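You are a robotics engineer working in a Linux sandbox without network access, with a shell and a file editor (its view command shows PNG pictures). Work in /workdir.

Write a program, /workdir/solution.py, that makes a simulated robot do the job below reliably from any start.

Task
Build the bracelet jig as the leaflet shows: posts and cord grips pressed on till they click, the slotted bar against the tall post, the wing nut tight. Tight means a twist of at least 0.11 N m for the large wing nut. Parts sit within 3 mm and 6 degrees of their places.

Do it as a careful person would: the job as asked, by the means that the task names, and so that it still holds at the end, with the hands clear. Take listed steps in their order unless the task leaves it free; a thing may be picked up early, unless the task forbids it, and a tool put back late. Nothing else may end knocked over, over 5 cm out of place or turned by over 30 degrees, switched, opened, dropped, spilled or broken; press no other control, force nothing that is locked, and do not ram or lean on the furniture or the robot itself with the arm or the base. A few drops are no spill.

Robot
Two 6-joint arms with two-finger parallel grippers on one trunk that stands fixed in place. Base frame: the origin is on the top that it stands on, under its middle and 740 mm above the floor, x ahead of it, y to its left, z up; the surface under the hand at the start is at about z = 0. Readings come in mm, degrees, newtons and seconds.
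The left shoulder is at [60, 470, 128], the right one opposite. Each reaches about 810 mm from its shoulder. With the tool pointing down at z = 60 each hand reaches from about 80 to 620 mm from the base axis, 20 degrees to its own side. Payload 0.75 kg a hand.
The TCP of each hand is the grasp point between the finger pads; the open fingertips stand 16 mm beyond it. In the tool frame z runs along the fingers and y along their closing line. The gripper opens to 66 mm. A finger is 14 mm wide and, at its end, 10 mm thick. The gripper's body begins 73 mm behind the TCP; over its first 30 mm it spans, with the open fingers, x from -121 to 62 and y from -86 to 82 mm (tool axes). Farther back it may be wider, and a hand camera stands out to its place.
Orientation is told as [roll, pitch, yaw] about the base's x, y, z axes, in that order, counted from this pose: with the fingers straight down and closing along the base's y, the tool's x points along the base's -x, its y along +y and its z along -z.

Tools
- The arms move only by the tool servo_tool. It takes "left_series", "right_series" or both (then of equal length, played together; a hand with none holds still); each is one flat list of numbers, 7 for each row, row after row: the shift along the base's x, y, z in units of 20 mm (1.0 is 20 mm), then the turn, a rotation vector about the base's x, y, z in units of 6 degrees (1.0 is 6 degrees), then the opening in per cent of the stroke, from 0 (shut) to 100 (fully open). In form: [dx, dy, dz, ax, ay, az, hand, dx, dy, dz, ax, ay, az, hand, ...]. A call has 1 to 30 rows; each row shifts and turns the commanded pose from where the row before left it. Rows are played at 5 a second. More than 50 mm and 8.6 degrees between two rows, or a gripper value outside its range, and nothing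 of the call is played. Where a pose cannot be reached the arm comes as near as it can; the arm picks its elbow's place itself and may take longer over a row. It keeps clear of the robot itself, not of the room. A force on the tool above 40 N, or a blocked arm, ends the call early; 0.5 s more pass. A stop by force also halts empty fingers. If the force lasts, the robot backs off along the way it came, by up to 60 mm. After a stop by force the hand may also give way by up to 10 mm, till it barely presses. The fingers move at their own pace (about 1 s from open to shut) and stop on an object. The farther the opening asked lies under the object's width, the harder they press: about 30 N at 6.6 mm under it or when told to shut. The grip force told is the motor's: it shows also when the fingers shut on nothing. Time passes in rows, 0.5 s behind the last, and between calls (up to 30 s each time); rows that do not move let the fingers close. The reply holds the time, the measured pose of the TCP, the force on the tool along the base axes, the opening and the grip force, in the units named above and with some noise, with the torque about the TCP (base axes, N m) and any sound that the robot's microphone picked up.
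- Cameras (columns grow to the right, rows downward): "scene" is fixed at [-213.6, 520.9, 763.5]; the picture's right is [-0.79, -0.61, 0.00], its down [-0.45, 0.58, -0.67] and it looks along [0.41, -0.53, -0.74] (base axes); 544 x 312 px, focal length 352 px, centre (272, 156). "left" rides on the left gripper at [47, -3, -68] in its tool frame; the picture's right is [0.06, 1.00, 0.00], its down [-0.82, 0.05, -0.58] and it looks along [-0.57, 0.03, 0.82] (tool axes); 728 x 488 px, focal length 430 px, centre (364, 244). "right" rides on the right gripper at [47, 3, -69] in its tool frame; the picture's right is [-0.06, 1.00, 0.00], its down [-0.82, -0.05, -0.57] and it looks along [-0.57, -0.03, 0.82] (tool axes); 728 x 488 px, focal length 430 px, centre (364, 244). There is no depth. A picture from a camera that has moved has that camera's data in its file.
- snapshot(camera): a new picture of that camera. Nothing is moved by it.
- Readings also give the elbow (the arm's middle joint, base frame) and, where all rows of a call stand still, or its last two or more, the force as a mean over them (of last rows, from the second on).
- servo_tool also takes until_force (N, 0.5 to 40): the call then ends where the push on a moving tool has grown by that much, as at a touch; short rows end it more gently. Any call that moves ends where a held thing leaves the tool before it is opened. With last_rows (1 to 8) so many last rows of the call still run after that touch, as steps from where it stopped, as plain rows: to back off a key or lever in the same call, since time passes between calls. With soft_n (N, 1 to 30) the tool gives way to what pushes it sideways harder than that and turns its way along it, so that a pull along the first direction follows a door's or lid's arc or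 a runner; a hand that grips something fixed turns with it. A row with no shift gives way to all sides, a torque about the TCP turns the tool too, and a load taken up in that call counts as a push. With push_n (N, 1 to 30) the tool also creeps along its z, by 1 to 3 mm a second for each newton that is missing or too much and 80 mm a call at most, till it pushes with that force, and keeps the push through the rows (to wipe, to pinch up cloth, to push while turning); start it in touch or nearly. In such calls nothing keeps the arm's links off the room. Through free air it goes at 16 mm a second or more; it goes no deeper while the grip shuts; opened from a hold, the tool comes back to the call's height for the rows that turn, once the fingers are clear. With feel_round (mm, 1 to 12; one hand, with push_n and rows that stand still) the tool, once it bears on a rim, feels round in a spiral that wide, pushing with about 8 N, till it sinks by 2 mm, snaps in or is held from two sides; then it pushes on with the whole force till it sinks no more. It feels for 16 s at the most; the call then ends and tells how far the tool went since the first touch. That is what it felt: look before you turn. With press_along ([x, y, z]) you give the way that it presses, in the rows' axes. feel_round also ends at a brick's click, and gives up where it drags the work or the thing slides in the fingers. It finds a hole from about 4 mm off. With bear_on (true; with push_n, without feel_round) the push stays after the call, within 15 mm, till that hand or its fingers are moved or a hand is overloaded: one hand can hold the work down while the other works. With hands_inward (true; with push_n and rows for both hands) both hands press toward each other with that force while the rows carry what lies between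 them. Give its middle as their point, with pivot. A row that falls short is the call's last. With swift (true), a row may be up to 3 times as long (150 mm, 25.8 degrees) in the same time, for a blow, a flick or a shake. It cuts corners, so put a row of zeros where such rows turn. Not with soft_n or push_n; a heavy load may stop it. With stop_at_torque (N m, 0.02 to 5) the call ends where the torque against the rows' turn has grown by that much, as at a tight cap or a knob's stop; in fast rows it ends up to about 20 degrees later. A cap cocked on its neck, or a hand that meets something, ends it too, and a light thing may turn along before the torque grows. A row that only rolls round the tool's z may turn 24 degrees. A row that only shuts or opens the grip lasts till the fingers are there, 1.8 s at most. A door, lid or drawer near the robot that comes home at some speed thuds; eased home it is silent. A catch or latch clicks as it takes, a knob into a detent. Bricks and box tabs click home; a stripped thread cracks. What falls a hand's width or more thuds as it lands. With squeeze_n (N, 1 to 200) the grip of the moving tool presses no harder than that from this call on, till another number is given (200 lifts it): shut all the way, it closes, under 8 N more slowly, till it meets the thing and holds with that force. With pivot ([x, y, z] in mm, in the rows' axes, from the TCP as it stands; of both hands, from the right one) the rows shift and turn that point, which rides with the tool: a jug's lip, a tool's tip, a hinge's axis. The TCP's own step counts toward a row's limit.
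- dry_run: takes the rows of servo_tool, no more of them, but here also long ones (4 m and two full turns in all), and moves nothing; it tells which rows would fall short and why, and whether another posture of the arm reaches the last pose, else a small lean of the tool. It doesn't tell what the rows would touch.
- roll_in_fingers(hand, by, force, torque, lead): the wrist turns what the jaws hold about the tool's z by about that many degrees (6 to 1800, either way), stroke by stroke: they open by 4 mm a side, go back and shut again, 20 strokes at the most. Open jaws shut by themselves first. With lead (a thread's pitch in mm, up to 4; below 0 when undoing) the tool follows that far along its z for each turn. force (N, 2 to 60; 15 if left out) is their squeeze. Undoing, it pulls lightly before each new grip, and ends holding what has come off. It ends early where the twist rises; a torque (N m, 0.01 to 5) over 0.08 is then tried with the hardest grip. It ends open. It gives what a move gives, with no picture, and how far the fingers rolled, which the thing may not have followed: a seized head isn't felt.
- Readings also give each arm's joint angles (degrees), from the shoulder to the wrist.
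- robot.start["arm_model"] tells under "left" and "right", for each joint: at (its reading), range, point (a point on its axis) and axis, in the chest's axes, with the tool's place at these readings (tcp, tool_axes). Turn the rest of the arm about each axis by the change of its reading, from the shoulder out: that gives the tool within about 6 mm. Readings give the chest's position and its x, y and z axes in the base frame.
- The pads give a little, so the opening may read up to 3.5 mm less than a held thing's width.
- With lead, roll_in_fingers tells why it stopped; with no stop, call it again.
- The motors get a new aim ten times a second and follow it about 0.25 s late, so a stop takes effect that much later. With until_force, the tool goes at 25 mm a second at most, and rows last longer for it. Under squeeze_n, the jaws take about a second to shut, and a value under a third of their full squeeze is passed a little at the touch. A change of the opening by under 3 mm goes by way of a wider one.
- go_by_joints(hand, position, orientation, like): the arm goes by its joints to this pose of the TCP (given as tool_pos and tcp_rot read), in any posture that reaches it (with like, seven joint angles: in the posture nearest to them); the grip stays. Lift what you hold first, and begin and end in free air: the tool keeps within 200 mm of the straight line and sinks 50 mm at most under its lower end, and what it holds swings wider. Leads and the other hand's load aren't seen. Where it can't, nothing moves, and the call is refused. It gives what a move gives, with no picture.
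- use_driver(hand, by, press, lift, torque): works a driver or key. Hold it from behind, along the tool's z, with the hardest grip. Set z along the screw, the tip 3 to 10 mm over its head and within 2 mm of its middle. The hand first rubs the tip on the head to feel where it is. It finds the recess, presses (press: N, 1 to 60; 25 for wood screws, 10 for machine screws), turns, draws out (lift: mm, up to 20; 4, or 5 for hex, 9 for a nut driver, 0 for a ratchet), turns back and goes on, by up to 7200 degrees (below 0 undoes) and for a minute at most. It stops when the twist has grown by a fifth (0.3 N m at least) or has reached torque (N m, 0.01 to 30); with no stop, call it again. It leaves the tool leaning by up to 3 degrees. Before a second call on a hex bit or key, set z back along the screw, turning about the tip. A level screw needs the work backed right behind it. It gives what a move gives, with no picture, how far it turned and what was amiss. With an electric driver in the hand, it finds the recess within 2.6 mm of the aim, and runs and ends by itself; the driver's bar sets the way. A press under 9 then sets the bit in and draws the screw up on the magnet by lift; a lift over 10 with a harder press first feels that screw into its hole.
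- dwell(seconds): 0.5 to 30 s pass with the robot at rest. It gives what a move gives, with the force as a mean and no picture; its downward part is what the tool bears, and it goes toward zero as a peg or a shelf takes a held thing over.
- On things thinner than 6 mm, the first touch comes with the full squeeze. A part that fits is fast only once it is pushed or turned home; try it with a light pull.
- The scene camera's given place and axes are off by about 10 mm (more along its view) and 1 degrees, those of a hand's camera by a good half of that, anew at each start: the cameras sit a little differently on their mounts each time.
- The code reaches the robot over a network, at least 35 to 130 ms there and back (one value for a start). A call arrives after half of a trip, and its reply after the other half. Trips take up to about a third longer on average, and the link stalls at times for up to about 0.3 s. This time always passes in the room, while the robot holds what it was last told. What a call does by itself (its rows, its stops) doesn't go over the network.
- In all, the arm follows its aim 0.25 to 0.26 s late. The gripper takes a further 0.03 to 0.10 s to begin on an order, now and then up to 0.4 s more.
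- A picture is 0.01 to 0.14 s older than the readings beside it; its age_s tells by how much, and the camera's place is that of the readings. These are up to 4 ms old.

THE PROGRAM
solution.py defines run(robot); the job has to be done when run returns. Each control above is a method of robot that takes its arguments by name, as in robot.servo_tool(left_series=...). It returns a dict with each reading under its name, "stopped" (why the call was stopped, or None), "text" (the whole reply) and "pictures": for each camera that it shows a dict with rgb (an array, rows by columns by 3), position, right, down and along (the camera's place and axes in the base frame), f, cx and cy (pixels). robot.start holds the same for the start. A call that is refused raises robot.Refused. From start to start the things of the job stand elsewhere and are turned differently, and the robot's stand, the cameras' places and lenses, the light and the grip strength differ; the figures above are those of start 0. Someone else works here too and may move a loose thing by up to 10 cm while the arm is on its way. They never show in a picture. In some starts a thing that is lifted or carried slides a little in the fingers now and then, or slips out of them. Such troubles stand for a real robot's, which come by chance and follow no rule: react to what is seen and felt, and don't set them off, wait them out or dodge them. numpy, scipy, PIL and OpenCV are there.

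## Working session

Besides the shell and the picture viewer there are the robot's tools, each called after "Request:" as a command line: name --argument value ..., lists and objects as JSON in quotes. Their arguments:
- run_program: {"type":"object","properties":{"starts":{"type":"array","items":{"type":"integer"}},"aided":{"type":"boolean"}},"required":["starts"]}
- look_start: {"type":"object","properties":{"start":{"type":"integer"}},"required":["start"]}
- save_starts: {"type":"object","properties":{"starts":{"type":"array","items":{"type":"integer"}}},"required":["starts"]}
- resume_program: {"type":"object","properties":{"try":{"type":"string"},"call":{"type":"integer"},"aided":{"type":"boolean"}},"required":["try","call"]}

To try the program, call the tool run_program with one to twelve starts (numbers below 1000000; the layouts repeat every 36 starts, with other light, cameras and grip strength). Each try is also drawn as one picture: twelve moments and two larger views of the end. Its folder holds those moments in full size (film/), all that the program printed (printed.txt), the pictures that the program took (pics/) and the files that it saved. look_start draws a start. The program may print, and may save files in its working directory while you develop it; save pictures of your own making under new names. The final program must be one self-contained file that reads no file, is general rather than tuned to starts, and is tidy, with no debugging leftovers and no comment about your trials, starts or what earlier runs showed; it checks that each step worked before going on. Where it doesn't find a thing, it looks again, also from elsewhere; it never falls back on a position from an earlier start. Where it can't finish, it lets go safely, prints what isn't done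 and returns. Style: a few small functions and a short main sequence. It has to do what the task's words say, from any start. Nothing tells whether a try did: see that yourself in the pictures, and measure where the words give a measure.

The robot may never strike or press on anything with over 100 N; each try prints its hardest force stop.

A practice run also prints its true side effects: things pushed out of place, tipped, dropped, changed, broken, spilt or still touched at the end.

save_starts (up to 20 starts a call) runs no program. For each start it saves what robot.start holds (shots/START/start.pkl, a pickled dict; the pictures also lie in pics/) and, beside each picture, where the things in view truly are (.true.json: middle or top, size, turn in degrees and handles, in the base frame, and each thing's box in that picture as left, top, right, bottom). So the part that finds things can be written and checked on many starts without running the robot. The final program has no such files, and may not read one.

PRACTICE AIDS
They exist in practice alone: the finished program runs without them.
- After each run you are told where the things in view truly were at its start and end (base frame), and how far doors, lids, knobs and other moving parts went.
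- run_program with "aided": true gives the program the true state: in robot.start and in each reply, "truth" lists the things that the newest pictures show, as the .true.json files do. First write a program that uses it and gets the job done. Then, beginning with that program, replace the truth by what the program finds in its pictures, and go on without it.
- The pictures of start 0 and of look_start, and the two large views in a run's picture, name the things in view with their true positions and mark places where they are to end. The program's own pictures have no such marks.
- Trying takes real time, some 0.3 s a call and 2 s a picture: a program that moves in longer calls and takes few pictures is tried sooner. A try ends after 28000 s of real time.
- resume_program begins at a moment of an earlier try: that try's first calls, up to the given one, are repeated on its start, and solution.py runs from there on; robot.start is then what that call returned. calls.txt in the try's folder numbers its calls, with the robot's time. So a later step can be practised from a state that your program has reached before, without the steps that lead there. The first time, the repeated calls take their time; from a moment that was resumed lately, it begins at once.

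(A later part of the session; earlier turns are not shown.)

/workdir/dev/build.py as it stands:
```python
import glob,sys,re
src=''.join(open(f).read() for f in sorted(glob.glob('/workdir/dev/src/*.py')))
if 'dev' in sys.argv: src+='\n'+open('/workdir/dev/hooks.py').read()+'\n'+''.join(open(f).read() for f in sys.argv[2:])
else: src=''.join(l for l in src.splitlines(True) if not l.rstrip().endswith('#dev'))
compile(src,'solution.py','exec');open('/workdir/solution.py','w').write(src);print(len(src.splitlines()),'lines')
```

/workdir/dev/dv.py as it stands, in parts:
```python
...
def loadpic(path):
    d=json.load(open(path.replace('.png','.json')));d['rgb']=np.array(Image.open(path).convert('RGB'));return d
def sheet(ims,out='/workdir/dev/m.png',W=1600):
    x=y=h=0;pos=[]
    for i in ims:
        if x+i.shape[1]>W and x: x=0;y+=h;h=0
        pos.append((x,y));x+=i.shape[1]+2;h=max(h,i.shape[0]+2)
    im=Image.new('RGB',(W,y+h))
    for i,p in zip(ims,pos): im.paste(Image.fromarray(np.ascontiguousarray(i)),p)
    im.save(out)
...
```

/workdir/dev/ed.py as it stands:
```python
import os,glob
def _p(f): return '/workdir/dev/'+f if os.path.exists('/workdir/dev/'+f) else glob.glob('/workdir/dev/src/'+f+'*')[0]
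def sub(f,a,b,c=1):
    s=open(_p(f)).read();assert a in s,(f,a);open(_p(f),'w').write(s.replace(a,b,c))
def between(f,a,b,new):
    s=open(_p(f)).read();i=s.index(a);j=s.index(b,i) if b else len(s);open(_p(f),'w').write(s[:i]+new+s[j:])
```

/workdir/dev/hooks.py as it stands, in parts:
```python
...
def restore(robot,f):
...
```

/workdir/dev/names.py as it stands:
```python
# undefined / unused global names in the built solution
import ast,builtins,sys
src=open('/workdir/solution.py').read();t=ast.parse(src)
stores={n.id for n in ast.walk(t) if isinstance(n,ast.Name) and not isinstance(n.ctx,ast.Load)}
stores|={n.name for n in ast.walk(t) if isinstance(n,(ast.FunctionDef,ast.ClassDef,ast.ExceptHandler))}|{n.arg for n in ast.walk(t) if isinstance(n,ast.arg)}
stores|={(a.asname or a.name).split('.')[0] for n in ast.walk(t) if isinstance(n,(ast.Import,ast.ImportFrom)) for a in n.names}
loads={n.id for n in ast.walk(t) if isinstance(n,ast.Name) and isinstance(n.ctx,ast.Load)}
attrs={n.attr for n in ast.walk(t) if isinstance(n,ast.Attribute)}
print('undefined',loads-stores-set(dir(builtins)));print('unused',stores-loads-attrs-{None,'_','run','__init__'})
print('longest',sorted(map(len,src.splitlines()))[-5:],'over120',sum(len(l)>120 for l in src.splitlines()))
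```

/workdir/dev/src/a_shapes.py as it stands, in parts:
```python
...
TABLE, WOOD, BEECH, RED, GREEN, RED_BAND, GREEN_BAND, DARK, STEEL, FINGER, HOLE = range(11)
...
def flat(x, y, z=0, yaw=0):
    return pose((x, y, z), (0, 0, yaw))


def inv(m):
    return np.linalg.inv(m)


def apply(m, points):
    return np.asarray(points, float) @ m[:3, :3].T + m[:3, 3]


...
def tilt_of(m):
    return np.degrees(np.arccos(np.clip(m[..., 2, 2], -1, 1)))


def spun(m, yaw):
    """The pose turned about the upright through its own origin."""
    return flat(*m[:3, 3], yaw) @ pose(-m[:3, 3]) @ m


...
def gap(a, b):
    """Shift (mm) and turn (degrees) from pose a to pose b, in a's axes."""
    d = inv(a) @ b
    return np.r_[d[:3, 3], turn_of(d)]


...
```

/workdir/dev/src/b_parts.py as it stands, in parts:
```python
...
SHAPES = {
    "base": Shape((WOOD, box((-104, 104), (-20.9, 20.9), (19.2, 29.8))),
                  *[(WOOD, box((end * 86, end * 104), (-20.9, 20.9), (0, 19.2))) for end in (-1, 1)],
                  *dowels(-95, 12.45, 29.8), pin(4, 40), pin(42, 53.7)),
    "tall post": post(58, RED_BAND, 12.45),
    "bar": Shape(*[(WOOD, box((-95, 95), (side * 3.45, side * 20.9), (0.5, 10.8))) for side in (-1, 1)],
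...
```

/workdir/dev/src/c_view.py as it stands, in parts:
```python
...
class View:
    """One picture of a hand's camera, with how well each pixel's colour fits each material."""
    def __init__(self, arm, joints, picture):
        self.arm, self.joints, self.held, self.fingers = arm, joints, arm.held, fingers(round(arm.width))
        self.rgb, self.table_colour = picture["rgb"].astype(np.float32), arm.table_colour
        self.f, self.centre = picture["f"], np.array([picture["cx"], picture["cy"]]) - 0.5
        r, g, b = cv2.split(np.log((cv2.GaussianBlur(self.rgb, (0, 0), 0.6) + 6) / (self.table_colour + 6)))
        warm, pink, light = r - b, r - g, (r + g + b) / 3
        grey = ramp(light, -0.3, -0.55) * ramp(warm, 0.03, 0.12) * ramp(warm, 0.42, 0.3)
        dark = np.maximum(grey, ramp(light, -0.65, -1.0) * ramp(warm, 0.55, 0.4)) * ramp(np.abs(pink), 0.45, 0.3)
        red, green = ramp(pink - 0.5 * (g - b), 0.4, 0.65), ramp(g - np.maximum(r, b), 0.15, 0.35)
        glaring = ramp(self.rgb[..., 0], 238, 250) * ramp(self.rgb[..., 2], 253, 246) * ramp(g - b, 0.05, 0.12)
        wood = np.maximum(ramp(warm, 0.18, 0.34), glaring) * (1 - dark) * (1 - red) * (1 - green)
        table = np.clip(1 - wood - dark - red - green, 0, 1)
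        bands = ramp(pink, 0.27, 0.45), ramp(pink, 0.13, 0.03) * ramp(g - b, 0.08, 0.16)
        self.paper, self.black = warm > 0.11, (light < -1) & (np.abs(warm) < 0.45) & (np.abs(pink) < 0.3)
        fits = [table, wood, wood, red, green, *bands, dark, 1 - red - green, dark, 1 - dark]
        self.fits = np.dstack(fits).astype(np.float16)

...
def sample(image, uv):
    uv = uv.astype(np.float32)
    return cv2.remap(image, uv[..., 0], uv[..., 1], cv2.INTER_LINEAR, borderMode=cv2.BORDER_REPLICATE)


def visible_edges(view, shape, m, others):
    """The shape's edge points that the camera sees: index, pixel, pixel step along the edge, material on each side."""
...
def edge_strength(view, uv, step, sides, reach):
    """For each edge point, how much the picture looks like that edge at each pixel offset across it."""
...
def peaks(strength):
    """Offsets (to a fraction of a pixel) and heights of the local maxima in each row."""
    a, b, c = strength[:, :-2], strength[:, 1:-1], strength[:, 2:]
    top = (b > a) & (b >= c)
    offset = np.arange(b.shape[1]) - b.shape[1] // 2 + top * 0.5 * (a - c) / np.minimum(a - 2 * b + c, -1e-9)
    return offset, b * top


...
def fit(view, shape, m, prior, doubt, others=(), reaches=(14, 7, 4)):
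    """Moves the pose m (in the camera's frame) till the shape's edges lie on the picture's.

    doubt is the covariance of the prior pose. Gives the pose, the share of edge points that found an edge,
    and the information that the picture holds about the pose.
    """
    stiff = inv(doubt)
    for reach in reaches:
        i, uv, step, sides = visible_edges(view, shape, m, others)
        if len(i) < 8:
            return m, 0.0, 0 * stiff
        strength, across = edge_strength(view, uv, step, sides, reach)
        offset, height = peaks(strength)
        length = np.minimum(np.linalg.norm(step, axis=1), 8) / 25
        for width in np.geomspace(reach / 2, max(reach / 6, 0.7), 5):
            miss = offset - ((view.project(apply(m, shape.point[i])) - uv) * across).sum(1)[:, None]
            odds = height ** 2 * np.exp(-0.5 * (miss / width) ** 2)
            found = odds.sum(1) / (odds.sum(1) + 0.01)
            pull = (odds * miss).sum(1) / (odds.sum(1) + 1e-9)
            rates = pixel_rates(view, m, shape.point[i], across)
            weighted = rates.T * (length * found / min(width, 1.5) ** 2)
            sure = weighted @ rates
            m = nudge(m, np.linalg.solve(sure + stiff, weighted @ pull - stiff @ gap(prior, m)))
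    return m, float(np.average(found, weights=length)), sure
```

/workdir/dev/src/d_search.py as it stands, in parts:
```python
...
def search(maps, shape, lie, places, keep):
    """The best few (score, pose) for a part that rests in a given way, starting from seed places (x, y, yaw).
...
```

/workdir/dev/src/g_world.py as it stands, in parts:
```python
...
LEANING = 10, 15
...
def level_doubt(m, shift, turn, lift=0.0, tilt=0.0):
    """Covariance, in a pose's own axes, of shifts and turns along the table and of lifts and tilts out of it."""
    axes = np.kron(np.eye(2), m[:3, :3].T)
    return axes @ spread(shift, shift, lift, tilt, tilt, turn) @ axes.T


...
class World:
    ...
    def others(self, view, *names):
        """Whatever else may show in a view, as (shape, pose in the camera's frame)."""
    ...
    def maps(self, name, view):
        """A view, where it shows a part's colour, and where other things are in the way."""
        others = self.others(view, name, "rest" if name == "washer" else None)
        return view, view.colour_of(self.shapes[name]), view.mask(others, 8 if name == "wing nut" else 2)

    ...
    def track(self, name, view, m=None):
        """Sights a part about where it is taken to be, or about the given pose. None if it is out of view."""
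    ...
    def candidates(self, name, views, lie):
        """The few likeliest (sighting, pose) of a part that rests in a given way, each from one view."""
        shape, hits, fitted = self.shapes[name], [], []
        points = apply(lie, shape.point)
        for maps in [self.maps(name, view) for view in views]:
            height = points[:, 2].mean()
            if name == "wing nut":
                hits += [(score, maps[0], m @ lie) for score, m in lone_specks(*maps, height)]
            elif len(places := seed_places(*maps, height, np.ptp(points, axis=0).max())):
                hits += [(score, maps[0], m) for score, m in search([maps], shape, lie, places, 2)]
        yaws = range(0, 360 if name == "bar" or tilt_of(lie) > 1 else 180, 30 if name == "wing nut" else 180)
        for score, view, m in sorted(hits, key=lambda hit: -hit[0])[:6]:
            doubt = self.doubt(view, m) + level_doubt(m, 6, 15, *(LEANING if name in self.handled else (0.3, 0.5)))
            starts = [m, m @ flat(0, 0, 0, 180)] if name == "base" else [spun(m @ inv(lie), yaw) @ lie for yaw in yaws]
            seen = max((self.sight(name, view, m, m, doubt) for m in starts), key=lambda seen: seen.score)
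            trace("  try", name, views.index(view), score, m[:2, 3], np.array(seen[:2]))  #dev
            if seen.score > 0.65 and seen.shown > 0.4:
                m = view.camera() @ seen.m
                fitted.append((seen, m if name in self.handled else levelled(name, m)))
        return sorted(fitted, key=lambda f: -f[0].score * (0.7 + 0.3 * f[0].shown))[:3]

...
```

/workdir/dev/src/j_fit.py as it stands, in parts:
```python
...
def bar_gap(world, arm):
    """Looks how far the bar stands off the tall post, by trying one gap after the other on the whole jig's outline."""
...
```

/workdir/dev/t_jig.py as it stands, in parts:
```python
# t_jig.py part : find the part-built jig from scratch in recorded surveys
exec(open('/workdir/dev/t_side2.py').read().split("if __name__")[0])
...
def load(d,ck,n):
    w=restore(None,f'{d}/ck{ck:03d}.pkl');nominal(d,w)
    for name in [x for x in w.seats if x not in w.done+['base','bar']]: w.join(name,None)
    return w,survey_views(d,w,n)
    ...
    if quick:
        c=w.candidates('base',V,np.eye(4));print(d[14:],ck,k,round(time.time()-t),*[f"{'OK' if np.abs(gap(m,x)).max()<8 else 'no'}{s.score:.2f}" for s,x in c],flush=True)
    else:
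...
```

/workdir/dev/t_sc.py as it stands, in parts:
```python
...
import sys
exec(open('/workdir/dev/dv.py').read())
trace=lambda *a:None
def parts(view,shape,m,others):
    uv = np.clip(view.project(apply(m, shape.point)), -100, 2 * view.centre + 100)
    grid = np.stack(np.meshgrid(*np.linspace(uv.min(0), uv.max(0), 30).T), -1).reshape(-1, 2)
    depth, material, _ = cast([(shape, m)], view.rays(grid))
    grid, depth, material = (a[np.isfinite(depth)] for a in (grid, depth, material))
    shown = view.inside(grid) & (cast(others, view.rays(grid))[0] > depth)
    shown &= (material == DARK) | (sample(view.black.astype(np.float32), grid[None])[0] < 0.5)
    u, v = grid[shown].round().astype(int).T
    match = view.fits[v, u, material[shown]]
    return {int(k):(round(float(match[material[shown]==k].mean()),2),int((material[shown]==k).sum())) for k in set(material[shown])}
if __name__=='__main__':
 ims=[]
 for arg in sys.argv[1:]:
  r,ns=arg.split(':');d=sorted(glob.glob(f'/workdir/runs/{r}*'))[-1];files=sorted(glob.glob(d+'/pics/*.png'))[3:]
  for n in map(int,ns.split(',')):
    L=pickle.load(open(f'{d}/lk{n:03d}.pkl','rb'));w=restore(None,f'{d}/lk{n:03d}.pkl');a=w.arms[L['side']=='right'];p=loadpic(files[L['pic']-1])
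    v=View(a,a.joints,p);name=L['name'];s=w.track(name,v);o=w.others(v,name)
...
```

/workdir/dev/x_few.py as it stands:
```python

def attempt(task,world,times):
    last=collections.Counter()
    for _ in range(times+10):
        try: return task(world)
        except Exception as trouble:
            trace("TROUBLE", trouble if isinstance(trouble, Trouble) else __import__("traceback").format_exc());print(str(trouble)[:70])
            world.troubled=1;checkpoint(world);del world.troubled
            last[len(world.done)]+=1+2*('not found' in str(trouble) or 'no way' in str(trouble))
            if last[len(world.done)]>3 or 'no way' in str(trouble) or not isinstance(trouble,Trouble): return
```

```bash
cd /workdir/dev; python3 - <<'EOF'
from ed import *
sub('g_','''        shape, hits, fitted = self.shapes[name], [], []
        points = apply(lie, shape.point)
''','''        shape, hits, fitted = SHAPES[name], [], []
        points, laden = apply(lie, shape.point), name == "base" and "bar" in self.seats
''')
sub('g_','''                hits += [(score, maps[0], m) for score, m in search([maps], shape, lie, places, 2)]
''','''                found = search([maps], shape, lie @ flat(0, 0, 8 * laden), places, 2)
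                hits += [(score, maps[0], m @ flat(0, 0, -8 * laden)) for score, m in found]
''')
s=open('t_jig.py').read().replace("'OK' if np.abs(gap(m,x)).max()<8 else 'no'","'OK' if np.abs(gap(m,x)).max()<8 else 'no%d/'%np.abs(gap(m,x)).max()");open('t_jig.py','w').write(s)
EOF
time (python3 t_jig.py 0 q > j0.txt & python3 t_jig.py 1 q > j1.txt; wait); cat j0.txt j1.txt
```

```text
084_start1056 135 4 2 OK0.95 OK0.91 OK0.93
084_start1011 365 4 2 OK0.93 OK0.88
070_start222 394 3 2 OK0.96 no9/0.85 no34/0.82
065_start190 108 3 2 OK0.88 OK0.92 OK0.92
064_start187 426 7 3 OK0.92 OK0.92
063_start155 446 4 2 no9/0.84 no179/0.66
063_start145 371 4 2 OK0.94 OK0.93 OK0.92
061_start94 97 3 2 OK0.95 OK0.93 OK0.96
061_start76 631 7 3 OK0.87 OK0.89
059_start36 610 6 2 OK0.91 OK0.95
076_start219 124 2 2 no26/0.94 no26/0.95 no27/0.96
069_start220 149 2 2 OK0.92 OK0.95 no30/0.83
068_start218 204 2 2 OK0.96 no179/0.78 no179/0.80
066_start207 163 2 1 OK0.97 OK0.95 OK0.97
084_start1024 246 3 2 OK0.97 OK0.95 OK0.77
078_start338 361 5 2 OK0.84 OK0.90 OK0.84
066_start200 146 4 2 OK0.93
064_start189 356 5 2 OK0.93 OK0.95 OK0.93
063_start156 1207 5 2 OK0.94 OK0.68
063_start155 366 3 1 OK0.93 OK0.90 no179/0.81
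063_start145 266 3 2 OK0.94 OK0.93 no179/0.77
061_start83 404 7 2 OK0.89 OK0.93 OK0.94
061_start76 145 4 2 no30/0.86 no30/0.85 no30/0.70
084_start1019 266 2 1 OK0.94 OK0.95 no177/0.66
069_start230 137 2 1 no179/0.79 no179/0.79 no178/0.73
068_start224 379 2 1 OK0.98 OK0.97 no53/0.89
067_start213 91 2 2 OK0.96 OK0.93 no179/0.85
063_start145 170 2 2 OK0.95 OK0.97 OK0.94
real	0m44.351s
user	1m22.576s
sys	0m3.432s
```

```bash
cd /workdir/dev; python3 - <<'EOF'
from ed import *
sub('g_','''            starts = [m, m @ flat(0, 0, 0, 180)] if name == "base" else [spun(m @ inv(lie), yaw) @ lie for yaw in yaws]
''','''            starts = [spun(m @ inv(lie), yaw) @ lie for yaw in yaws]
            if name == "base":
                starts = [m @ flat(x, 0, 0, yaw) for x in (0, -8, 8, -18, 18)[:4 * len(self.seats) - 3] for yaw in (0, 180)]
''')
EOF
time (python3 t_jig.py 0 q > j0.txt & python3 t_jig.py 1 q > j1.txt; wait); cat j0.txt j1.txt
```

```text
084_start1056 135 4 10 OK0.95 OK0.92 OK0.93
084_start1011 365 4 9 OK0.93 OK0.88
070_start222 394 3 9 OK0.90 OK0.96 no13/0.88
065_start190 108 3 8 OK0.89 OK0.89 OK0.92
064_start187 426 7 17 OK0.92 OK0.92
063_start155 446 4 9 OK0.94 no9/0.84 OK0.79
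063_start145 371 4 10 OK0.95 OK0.94 OK0.93
061_start94 97 3 8 OK0.95 OK0.95 OK0.93
061_start76 631 7 13 OK0.87 OK0.89 OK0.88
059_start36 610 6 7 OK0.91 OK0.95
076_start219 124 2 7 no26/0.94 no26/0.95 no28/0.97
069_start220 149 2 6 OK0.93 OK0.95 OK0.95
068_start218 204 2 5 OK0.94 OK0.96 OK0.94
066_start207 163 2 3 OK0.97 OK0.95 OK0.96
084_start1024 246 3 10 OK0.97 OK0.95 no72/0.82
078_start338 361 5 9 OK0.84 OK0.90 OK0.84
066_start200 146 4 13 OK0.93 OK0.92 OK0.90
064_start189 356 5 11 OK0.93 OK0.95 OK0.93
063_start156 1207 5 9 OK0.94 OK0.68
063_start155 366 3 7 OK0.94 OK0.92 OK0.90
063_start145 266 3 10 OK0.94 OK0.93 no179/0.84
061_start83 404 7 10 OK0.89 OK0.93 OK0.94
061_start76 145 4 13 no30/0.94 no30/0.88 no30/0.85
084_start1019 266 2 6 OK0.94 OK0.95 OK0.97
069_start230 137 2 4 OK0.94 OK0.92 no179/0.88
068_start224 379 2 4 OK0.98 OK0.97 no54/0.92
067_start213 91 2 5 OK0.97 OK0.94 OK0.96
063_start145 170 2 5 OK0.95 OK0.95 OK0.95
real	2m22.959s
user	4m29.583s
sys	0m4.065s
```

```bash
cd /workdir/dev; python3 - <<'EOF'
from ed import *
sub('c_','''        fits = [table, wood''','''        self.burnt = cv2.erode((self.rgb.min(2) > 247).astype(np.float32), np.ones((5, 5)))
        fits = [table, wood''')
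sub('c_','''    return m, float(np.average(found, weights=length)), sure''','''    return m, float(np.average(found, weights=length * (1 - 0.6 * sample(view.burnt, uv[None])[0]))), sure''')
sub('d_','''    u, v = grid[shown].round().astype(int).T
    match = view.fits[v, u, material[shown]]
    scores = [match[material[shown] == k].mean() for k in set(material[shown]) if (material[shown] == k).sum() > 12]
    return min(scores, default=0), shown.sum() / max(len(shown), 1)''','''    (u, v), material = grid[shown].round().astype(int).T, material[shown]
    match = np.maximum(view.fits[v, u, material], 0.5 * view.burnt[v, u] * (material == WOOD))
    telling = [k for k in set(material) if (material == k).sum() > 12 and (k != DARK or WOOD not in material)]
    return min([match[material == k].mean() for k in telling], default=0), shown.sum() / max(len(shown), 1)''')
between('g_','''        yaws = range(0, 360 if name''','''            seen = max((self.sight''','''        yaws = range(0, 360 if name == "bar" or tilt_of(lie) > 1 else 180, 30 if name == "wing nut" else 180)
        shifts = (0, -8, 8, -18, 18) if len(self.seats) > 1 else [0]
        for score, view, m in sorted(hits, key=lambda hit: -hit[0])[:6]:
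            doubt = self.doubt(view, m) + level_doubt(m, 6, 15, *(LEANING if name in self.handled else (0.3, 0.5)))
            starts = [spun(m @ inv(lie), yaw) @ lie for yaw in yaws]
            if name == "base":
                starts = [m @ flat(x, 0, 0, yaw) for x in shifts for yaw in (0, 180)]
''')
EOF
sed -n '/def candidates/,/def rating/p' src/g_world.py; cat ed.py; python3 t_sc.py 084_start1024:154,200,246,292 084_start1011:338,350,365
```

```text
    def candidates(self, name, views, lie):
        """The few likeliest (sighting, pose) of a part that rests in a given way, each from one view."""
        shape, hits, fitted = SHAPES[name], [], []
        points, laden = apply(lie, shape.point), name == "base" and "bar" in self.seats
        for maps in [self.maps(name, view) for view in views]:
            height = points[:, 2].mean()
            if name == "wing nut":
                hits += [(score, maps[0], m @ lie) for score, m in lone_specks(*maps, height)]
            elif len(places := seed_places(*maps, height, np.ptp(points, axis=0).max())):
                found = search([maps], shape, lie @ flat(0, 0, 8 * laden), places, 2)
                hits += [(score, maps[0], m @ flat(0, 0, -8 * laden)) for score, m in found]
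        yaws = range(0, 360 if name == "bar" or tilt_of(lie) > 1 else 180, 30 if name == "wing nut" else 180)
        shifts = (0, -8, 8, -18, 18) if len(self.seats) > 1 else [0]
        for score, view, m in sorted(hits, key=lambda hit: -hit[0])[:6]:
            doubt = self.doubt(view, m) + level_doubt(m, 6, 15, *(LEANING if name in self.handled else (0.3, 0.5)))
            starts = [spun(m @ inv(lie), yaw) @ lie for yaw in yaws]
            if name == "base":
                starts = [m @ flat(x, 0, 0, yaw) for x in shifts for yaw in (0, 180)]
            seen = max((self.sight(name, view, m, m, doubt) for m in starts), key=lambda seen: seen.score)
            trace("  try", name, views.index(view), score, m[:2, 3], np.array(seen[:2]))  #dev
            if seen.score > 0.65 and seen.shown > 0.4:
                m = view.camera() @ seen.m
                fitted.append((seen, m if name in self.handled else levelled(name, m)))
        return sorted(fitted, key=lambda f: -f[0].score * (0.7 + 0.3 * f[0].shown))[:3]

    def rating(self, name, views, seen, m):
import os,glob
def _p(f): return '/workdir/dev/'+f if os.path.exists('/workdir/dev/'+f) else glob.glob('/workdir/dev/src/'+f+'*')[0]
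def sub(f,a,b,c=1):
    s=open(_p(f)).read();assert a in s,(f,a);open(_p(f),'w').write(s.replace(a,b,c))
def between(f,a,b,new):
    s=open(_p(f)).read();i=s.index(a);j=s.index(b,i) if b else len(s);open(_p(f),'w').write(s[:i]+new+s[j:])
084_start1024 154 base 0.76 support 0.75 {8: (1.0, 7), 1: (0.46, 401), 2: (1.0, 9)} [217. 236. 243.]
084_start1024 200 base 0.73 support 0.73 {8: (1.0, 9), 1: (0.41, 404), 2: (1.0, 9)} [217. 236. 243.]
084_start1024 246 base 0.73 support 0.73 {8: (1.0, 9), 1: (0.4, 404), 2: (1.0, 10)} [217. 236. 243.]
084_start1024 292 base 0.79 support 0.79 {8: (1.0, 8), 1: (0.51, 422), 2: (1.0, 9)} [217. 236. 243.]
084_start1011 338 base 0.8 support 0.81 {8: (1.0, 17), 1: (0.98, 254), 2: (1.0, 7), 7: (0.9, 10)} [158. 169. 171.]
084_start1011 350 base 0.83 support 0.83 {8: (1.0, 18), 1: (0.99, 268), 2: (1.0, 9), 7: (0.92, 12)} [158. 169. 171.]
084_start1011 365 base 0.76 support 0.75 {8: (1.0, 15), 1: (0.97, 253), 2: (1.0, 9), 7: (0.41, 13)} [158. 169. 171.]
```

```bash
cd /workdir/dev; cat > /tmp/q.py <<'EOF'
exec(open('/workdir/dev/dv.py').read())
d='/workdir/runs/084_start1024';files=sorted(glob.glob(d+'/pics/*.png'))[3:];n=200
L=pickle.load(open(f'{d}/lk{n:03d}.pkl','rb'));w=restore(None,f'{d}/lk{n:03d}.pkl');a=w.arms[L['side']=='right'];p=loadpic(files[L['pic']-1])
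print(p['rgb'][140:180:3,600].tolist());print(p['rgb'][85,440:520:6].tolist())
v=View(a,a.joints,p);s=w.track('base',v);o=w.others(v,'base')
i,uv,step,sides=visible_edges(v,w.shapes['base'],s.m,o);st,_=edge_strength(v,uv,step,sides,4);off,h=peaks(st);odds=(h**2*np.exp(-.5*(off/.7)**2)).sum(1);f=odds/(odds+.01)
im=p['rgb'].copy();im[v.burnt>0]=(200,200,255)
for x,k in zip(uv,f): cv2.circle(im,tuple(x.astype(int).tolist()),2,(int(255*(1-k)),int(200*k),0),-1)
sheet([cv2.resize(im[:250,300:],None,fx=3,fy=3)],W=1300)
EOF
python3 /tmp/q.py
```

```text
[[255, 255, 255], [255, 255, 255], [255, 255, 254], [255, 255, 255], [255, 255, 255], [255, 254, 255], [255, 255, 255], [255, 255, 255], [252, 255, 255], [246, 255, 255], [245, 255, 255], [245, 255, 255], [249, 255, 255], [254, 255, 254]]
[[255, 255, 255], [255, 255, 255], [255, 255, 255], [255, 255, 255], [254, 254, 255], [255, 255, 255], [251, 252, 252], [255, 255, 255], [253, 253, 252], [254, 255, 255], [255, 254, 255], [255, 255, 255], [255, 255, 255], [255, 255, 255]]
```

View /workdir/dev/m.png

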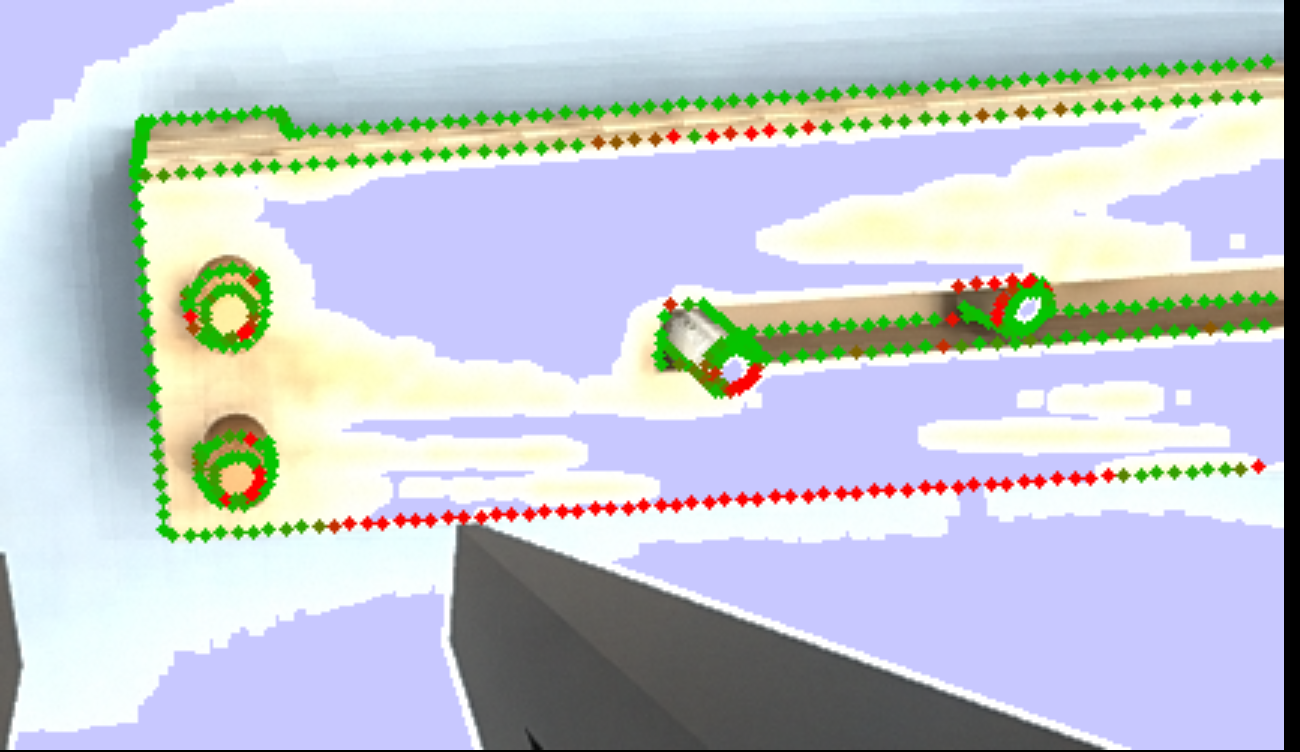

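```bash
cd /workdir/dev; python3 - <<'EOF'
from ed import *
sub('c_','self.rgb.min(2) > 247','self.rgb.min(2) > 232')
EOF
python3 t_sc.py 084_start1024:154,200,246,292 | cut -c1-70; cat > /tmp/q.py <<'EOF'
exec(open('/workdir/dev/dv.py').read())
d='/workdir/runs/084_start1024';files=sorted(glob.glob(d+'/pics/*.png'))[3:]
for n in 154,200,246,292:
  L=pickle.load(open(f'{d}/lk{n:03d}.pkl','rb'));w=restore(None,f'{d}/lk{n:03d}.pkl');a=w.arms[L['side']=='right'];p=loadpic(files[L['pic']-1])
  a.snapshot=lambda:(a.joints,p)
  try: print(bar_gap(w,a))
  except Trouble as e: print(e)
EOF
python3 /tmp/q.py; time (python3 t_jig.py 0 > j0.txt & python3 t_jig.py 1 > j1.txt; wait); cat j0.txt j1.txt
```

```text
084_start1024 154 base 0.8 support 0.79 {8: (1.0, 7), 1: (0.46, 401), 
084_start1024 200 base 0.78 support 0.78 {8: (1.0, 9), 1: (0.41, 404),
084_start1024 246 base 0.78 support 0.78 {8: (1.0, 9), 1: (0.4, 404), 
084_start1024 292 base 0.81 support 0.81 {8: (1.0, 8), 1: (0.51, 422),
GAP 0 [0.79 0.75 0.75 0.75 0.73 0.65 0.63 0.6  0.59]
look base (array([0.8 , 0.76]), array([-2.84,  0.1 , -0.61,  0.48, -0.5 , -0.37]))
SEATED bar 0.74 [-0.53 -1.25  4.02  2.56  1.88  0.95]
0
GAP 0 [0.78 0.74 0.73 0.73 0.71 0.7  0.7  0.68 0.68]
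look base (array([0.78, 0.76]), array([ 1.34, -0.42, -0.72,  0.56, -0.57, -0.39]))
SEATED bar 0.75 [-0.57 -1.58  5.    2.18  1.75  0.84]
0
GAP 0 [0.78 0.75 0.74 0.73 0.71 0.71 0.7  0.69 0.69]
look base (array([0.78, 0.76]), array([ 1.58, -0.3 , -0.49,  0.55, -0.56, -0.38]))
SEATED bar 0.77 [-0.62 -1.85  5.89  2.18  1.7   0.68]
0
GAP 0 [0.81 0.78 0.77 0.76 0.74 0.74 0.73 0.71 0.71]
look base (array([0.81, 0.79]), array([ 1.66, -0.27, -0.7 ,  0.27, -0.49, -0.26]))
SEATED bar 0.75 [-0.52 -1.14  3.7   2.24  1.59  0.72]
0
084_start1056 135 4 13 0.93 0.8
084_start1011 365 4 12 0.87 0.9
070_start222 394 3 18 0.9 4.5
065_start190 108 3 12 0.91 0.7
064_start187 426 7 21 0.92 1.4
063_start155 446 4 14 0.85 6.9
063_start145 371 4 14 0.94 1.1
061_start94 97 3 10 0.94 1.3
061_start76 631 7 16 0.88 1.1
059_start36 610 6 12 0.88 0.8
076_start219 124 2 7 0.92 26.9
069_start220 149 2 12 0.92 1.8
068_start218 204 2 10 0.94 1.2
066_start207 163 2 9 0.93 1.0
084_start1024 246 3 16 0.95 1.1
078_start338 361 5 57 0.79 1.3
066_start200 146 4 12 0.93 1.3
064_start189 356 5 16 0.93 1.6
063_start156 1207 5 20 0.91 0.7
063_start155 366 3 13 0.91 5.1
063_start145 266 3 12 0.95 0.6
061_start83 404 7 14 0.88 1.7
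061_start76 145 4 14 0.91 30.7
084_start1019 266 2 10 0.92 1.3
069_start230 137 2 10 0.93 1.2
068_start224 379 2 12 0.94 1.8
067_start213 91 2 8 0.93 1.7
063_start145 170 2 8 0.95 1.3
real	4m9.057s
user	7m18.396s
sys	0m4.852s
```

```bash
cd /workdir/dev; python3 build.py dev x_few.py; python3 names.py; cp -r src old/src_0432
```

```text
1827 lines
undefined set()
unused {'restore', 'time', '__getattr__', 'os', 'json', 'save'}
longest [161, 175, 207, 282, 325] over120 18
```

Request:
run_program --starts '[1024,1011,361,364,367,370,373]'

```text
start 1024: the program ran to its end; ended at 1334 s after 537 calls; force stops 0; side effects: none; picture: runs/085_start1024/film.png
truly, at the start (base frame, mm): ruled jig base middle [47.0, -192.0, 27.0], turned 102.0 degrees; slotted jig bar middle [283.0, 153.0, 12.0], turned 68.0 degrees; nylon washer middle [206.0, -171.0, 18.0], turned -62.0 degrees; tall jig post middle [90.0, 1.0, 29.0], turned -117.0 degrees; short jig post middle [128.0, 199.0, 23.0], turned 54.0 degrees; cord grip middle [108.0, 264.0, 12.0], turned -36.0 degrees; cord grip middle [171.0, -302.0, 12.0], turned 80.0 degrees; sealed paste pot middle [550.0, 550.0, 42.0], turned -90.0 degrees; masking tape roll middle [570.0, 450.0, 12.0], turned -90.0 degrees; hardware rest middle [219.0, -195.0, 8.0], turned -62.0 degrees
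truly, at the end (base frame, mm): ruled jig base middle [183.0, 30.0, 27.0], turned -32.0 degrees; slotted jig bar middle [190.0, 26.0, 41.0], turned -33.0 degrees; nylon washer middle [218.0, 8.0, 42.0], turned 75.0 degrees; tall jig post middle [102.0, 81.0, 59.0], turned -33.0 degrees; large wing nut middle [218.0, 8.0, 52.0], turned -68.0 degrees; short jig post middle [262.0, -21.0, 65.0], turned -32.0 degrees; cord grip middle [102.0, 81.0, 90.0], turned 147.0 degrees; cord grip middle [262.0, -21.0, 90.0], turned 148.0 degrees; hardware rest middle [219.0, -195.0, 8.0], turned -62.0 degrees; sealed paste pot middle [550.0, 550.0, 42.0], turned -90.0 degrees; masking tape roll middle [570.0, 450.0, 12.0], turned -90.0 degrees
the base is not where it was
The jig is built.

start 1011: the program ran to its end; ended at 1233 s after 552 calls; force stops 0; side effects: none; picture: runs/085_start1011/film.png
truly, at the start (base frame, mm): ruled jig base middle [90.0, -50.0, 27.0], turned -90.0 degrees; slotted jig bar middle [155.0, 41.0, 12.0], turned 86.0 degrees; nylon washer middle [229.0, -113.0, 18.0], turned -95.0 degrees; tall jig post middle [130.0, -306.0, 29.0], turned -72.0 degrees; large wing nut middle [270.0, -249.0, 8.0], turned 118.0 degrees; short jig post middle [24.0, 185.0, 23.0], turned 24.0 degrees; cord grip middle [122.0, 225.0, 12.0], turned 108.0 degrees; cord grip middle [33.0, -275.0, 12.0], turned -165.0 degrees; jig leaflet middle [436.0, -173.0, 133.0], turned -95.0 degrees; hardware rest middle [226.0, -140.0, 8.0], turned -95.0 degrees; masking tape roll middle [570.0, 350.0, 12.0], turned -90.0 degrees
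truly, at the end (base frame, mm): ruled jig base middle [272.0, 65.0, 27.0], turned -109.0 degrees; slotted jig bar middle [270.0, 57.0, 41.0], turned -109.0 degrees; tall jig post middle [303.0, 155.0, 59.0], turned -109.0 degrees; large wing nut middle [259.0, 25.0, 52.0], turned 7.0 degrees; short jig post middle [241.0, -24.0, 65.0], turned -108.0 degrees; cord grip middle [303.0, 155.0, 90.0], turned -109.0 degrees; cord grip middle [241.0, -24.0, 90.0], turned 71.0 degrees; sealed paste pot middle [550.0, 450.0, 42.0], turned -90.0 degrees; jig leaflet middle [436.0, -173.0, 133.0], turned -95.0 degrees; masking tape roll middle [570.0, 350.0, 12.0], turned -90.0 degrees; hardware rest middle [227.0, -140.0, 8.0], turned -95.0 degrees
The jig is built.

start 361: the program ran to its end; ended at 1044 s after 431 calls; force stops 0; side effects: none; picture: runs/085_start361/film.png
truly, at the start (base frame, mm): ruled jig base middle [192.0, -50.0, 27.0], turned -173.0 degrees; slotted jig bar middle [194.0, 113.0, 12.0], turned -167.0 degrees; nylon washer middle [166.0, -162.0, 18.0], turned -97.0 degrees; tall jig post middle [-46.0, -93.0, 29.0], turned 121.0 degrees; large wing nut middle [298.0, -170.0, 8.0], turned 53.0 degrees; short jig post middle [123.0, 16.0, 23.0], turned 62.0 degrees; cord grip middle [27.0, 194.0, 12.0], turned 159.0 degrees; cord grip middle [57.0, -330.0, 12.0], turned -98.0 degrees; jig leaflet middle [472.0, 94.0, 133.0], turned -93.0 degrees; hardware rest middle [163.0, -189.0, 8.0], turned -97.0 degrees; masking tape roll middle [520.0, 400.0, 12.0], turned -90.0 degrees
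truly, at the end (base frame, mm): ruled jig base middle [196.0, -43.0, 27.0], turned -177.0 degrees; slotted jig bar middle [187.0, -43.0, 41.0], turned -177.0 degrees; nylon washer middle [155.0, -45.0, 42.0], turned -138.0 degrees; tall jig post middle [291.0, -38.0, 59.0], turned 3.0 degrees; large wing nut middle [154.0, -45.0, 52.0], turned 159.0 degrees; short jig post middle [101.0, -48.0, 65.0], turned 3.0 degrees; cord grip middle [291.0, -38.0, 90.0], turned -177.0 degrees; cord grip middle [101.0, -48.0, 90.0], turned -178.0 degrees; sealed paste pot middle [500.0, 500.0, 42.0], turned -90.0 degrees; masking tape roll middle [520.0, 400.0, 12.0], turned -90.0 degrees; hardware rest middle [163.0, -189.0, 8.0], turned -97.0 degrees
The jig is built.

start 364: the program ran to its end; ended at 1056 s after 449 calls; force stops 0; side effects: none; picture: runs/085_start364/film.png
truly, at the start (base frame, mm): ruled jig base middle [171.0, -144.0, 27.0], turned 89.0 degrees; slotted jig bar middle [233.0, 119.0, 12.0], turned 99.0 degrees; nylon washer middle [255.0, -197.0, 18.0], turned -108.0 degrees; tall jig post middle [65.0, -156.0, 29.0], turned 138.0 degrees; large wing nut middle [309.0, -37.0, 8.0], turned 3.0 degrees; short jig post middle [87.0, 41.0, 23.0], turned -152.0 degrees; cord grip middle [145.0, 173.0, 12.0], turned 56.0 degrees; cord grip middle [97.0, -310.0, 12.0], turned 62.0 degrees; jig leaflet middle [491.0, -45.0, 133.0], turned -93.0 degrees; hardware rest middle [247.0, -223.0, 8.0], turned -108.0 degrees
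truly, at the end (base frame, mm): ruled jig base middle [186.0, -102.0, 27.0], turned -16.0 degrees; slotted jig bar middle [195.0, -104.0, 41.0], turned -15.0 degrees; nylon washer middle [226.0, -113.0, 42.0], turned 175.0 degrees; tall jig post middle [94.0, -76.0, 59.0], turned -16.0 degrees; large wing nut middle [226.0, -113.0, 52.0], turned -48.0 degrees; short jig post middle [277.0, -127.0, 65.0], turned 164.0 degrees; cord grip middle [94.0, -76.0, 90.0], turned 165.0 degrees; cord grip middle [277.0, -127.0, 90.0], turned -16.0 degrees; hardware rest middle [246.0, -224.0, 8.0], turned -108.0 degrees; sealed paste pot middle [550.0, 500.0, 42.0], turned -90.0 degrees; masking tape roll middle [570.0, 400.0, 12.0], turned -90.0 degrees
The jig is built.

start 367: the program ran to its end; ended at 1161 s after 473 calls; force stops 0; side effects: none; picture: runs/085_start367/film.png
truly, at the start (base frame, mm): ruled jig base middle [210.0, -50.0, 27.0], turned 90.0 degrees; slotted jig bar middle [121.0, -54.0, 12.0], turned -110.0 degrees; tall jig post middle [288.0, -22.0, 29.0], turned -110.0 degrees; large wing nut middle [68.0, 269.0, 8.0], turned -178.0 degrees; short jig post middle [194.0, -245.0, 23.0], turned -63.0 degrees; cord grip middle [101.0, -311.0, 12.0], turned 13.0 degrees; cord grip middle [187.0, 157.0, 12.0], turned -54.0 degrees
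truly, at the end (base frame, mm): ruled jig base middle [206.0, -48.0, 27.0], turned 91.0 degrees; slotted jig bar middle [206.0, -39.0, 41.0], turned 91.0 degrees; nylon washer middle [205.0, -6.0, 42.0], turned 166.0 degrees; large wing nut middle [205.0, -6.0, 52.0], turned -55.0 degrees; short jig post middle [204.0, 47.0, 65.0], turned -89.0 degrees; cord grip middle [208.0, -143.0, 90.0], turned -89.0 degrees; cord grip middle [204.0, 47.0, 90.0], turned -89.0 degrees; hardware rest middle [99.0, 142.0, 8.0], turned 62.0 degrees
the wing nut is not where it was
The jig is built.

start 370: the program ran to its end; ended at 2152 s after 912 calls; force stops 0; side effects: none; picture: runs/085_start370/film.png
truly, at the start (base frame, mm): ruled jig base middle [243.0, -13.0, 27.0], turned -1.0 degrees; slotted jig bar middle [204.0, 145.0, 12.0], turned -88.0 degrees; nylon washer middle [225.0, -134.0, 18.0], turned -68.0 degrees; tall jig post middle [117.0, -225.0, 29.0], turned 122.0 degrees; large wing nut middle [308.0, -196.0, 8.0], turned 71.0 degrees; short jig post middle [40.0, 188.0, 23.0], turned 82.0 degrees; cord grip middle [103.0, 266.0, 12.0], turned -48.0 degrees; cord grip middle [207.0, -305.0, 12.0], turned 116.0 degrees; jig leaflet middle [502.0, 138.0, 133.0], turned -96.0 degrees; hardware rest middle [235.0, -159.0, 8.0], turned -68.0 degrees
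truly, at the end (base frame, mm): ruled jig base middle [253.0, -13.0, 27.0], turned -6.0 degrees; slotted jig bar middle [266.0, -14.0, 41.0], turned -6.0 degrees; nylon washer middle [294.0, -18.0, 42.0], turned -140.0 degrees; tall jig post middle [158.0, -3.0, 59.0], turned -6.0 degrees; large wing nut middle [294.0, -17.0, 52.0], turned -33.0 degrees; short jig post middle [38.0, 208.0, 23.0], turned 81.0 degrees; cord grip middle [207.0, -305.0, 12.0], turned 116.0 degrees; sealed paste pot middle [550.0, 550.0, 42.0], turned -90.0 degrees; masking tape roll middle [570.0, 450.0, 12.0], turned -90.0 degrees; hardware rest middle [235.0, -159.0, 8.0], turned -68.0 degrees; jig leaflet middle [502.0, 138.0, 133.0], turned -96.0 degrees
the short post did not go onto its seat
the short post did not go onto its seat
the short post did not go onto its seat
the short post did not go onto its seat
Not done: short post, red grip, green grip

start 373: the program ran to its end; ended at 1176 s after 501 calls; force stops 0; side effects: none; picture: runs/085_start373/film.png
truly, at the start (base frame, mm): ruled jig base middle [90.0, -50.0, 27.0], turned -90.0 degrees; slotted jig bar middle [227.0, 57.0, 12.0], turned 94.0 degrees; nylon washer middle [198.0, -97.0, 18.0], turned -111.0 degrees; tall jig post middle [106.0, -241.0, 29.0], turned 66.0 degrees; large wing nut middle [275.0, -88.0, 8.0], turned -124.0 degrees; short jig post middle [18.0, 142.0, 23.0], turned -62.0 degrees; cord grip middle [286.0, 266.0, 12.0], turned -22.0 degrees; cord grip middle [190.0, -352.0, 12.0], turned 110.0 degrees; hardware rest middle [188.0, -122.0, 8.0], turned -111.0 degrees; jig leaflet middle [515.0, -8.0, 133.0], turned -93.0 degrees; masking tape roll middle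 [570.0, 350.0, 12.0], turned -90.0 degrees; sealed paste pot middle [550.0, 450.0, 42.0], turned -90.0 degrees
truly, at the end (base frame, mm): ruled jig base middle [102.0, 149.0, 27.0], turned 75.0 degrees; slotted jig bar middle [104.0, 158.0, 41.0], turned 75.0 degrees; nylon washer middle [112.0, 189.0, 42.0], turned 91.0 degrees; tall jig post middle [78.0, 57.0, 59.0], turned 75.0 degrees; large wing nut middle [113.0, 189.0, 52.0], turned -140.0 degrees; short jig post middle [126.0, 240.0, 65.0], turned 75.0 degrees; cord grip middle [78.0, 57.0, 90.0], turned -105.0 degrees; cord grip middle [126.0, 240.0, 90.0], turned 75.0 degrees; sealed paste pot middle [550.0, 450.0, 42.0], turned -90.0 degrees; hardware rest middle [188.0, -122.0, 8.0], turned -111.0 degrees
The jig is built.
```

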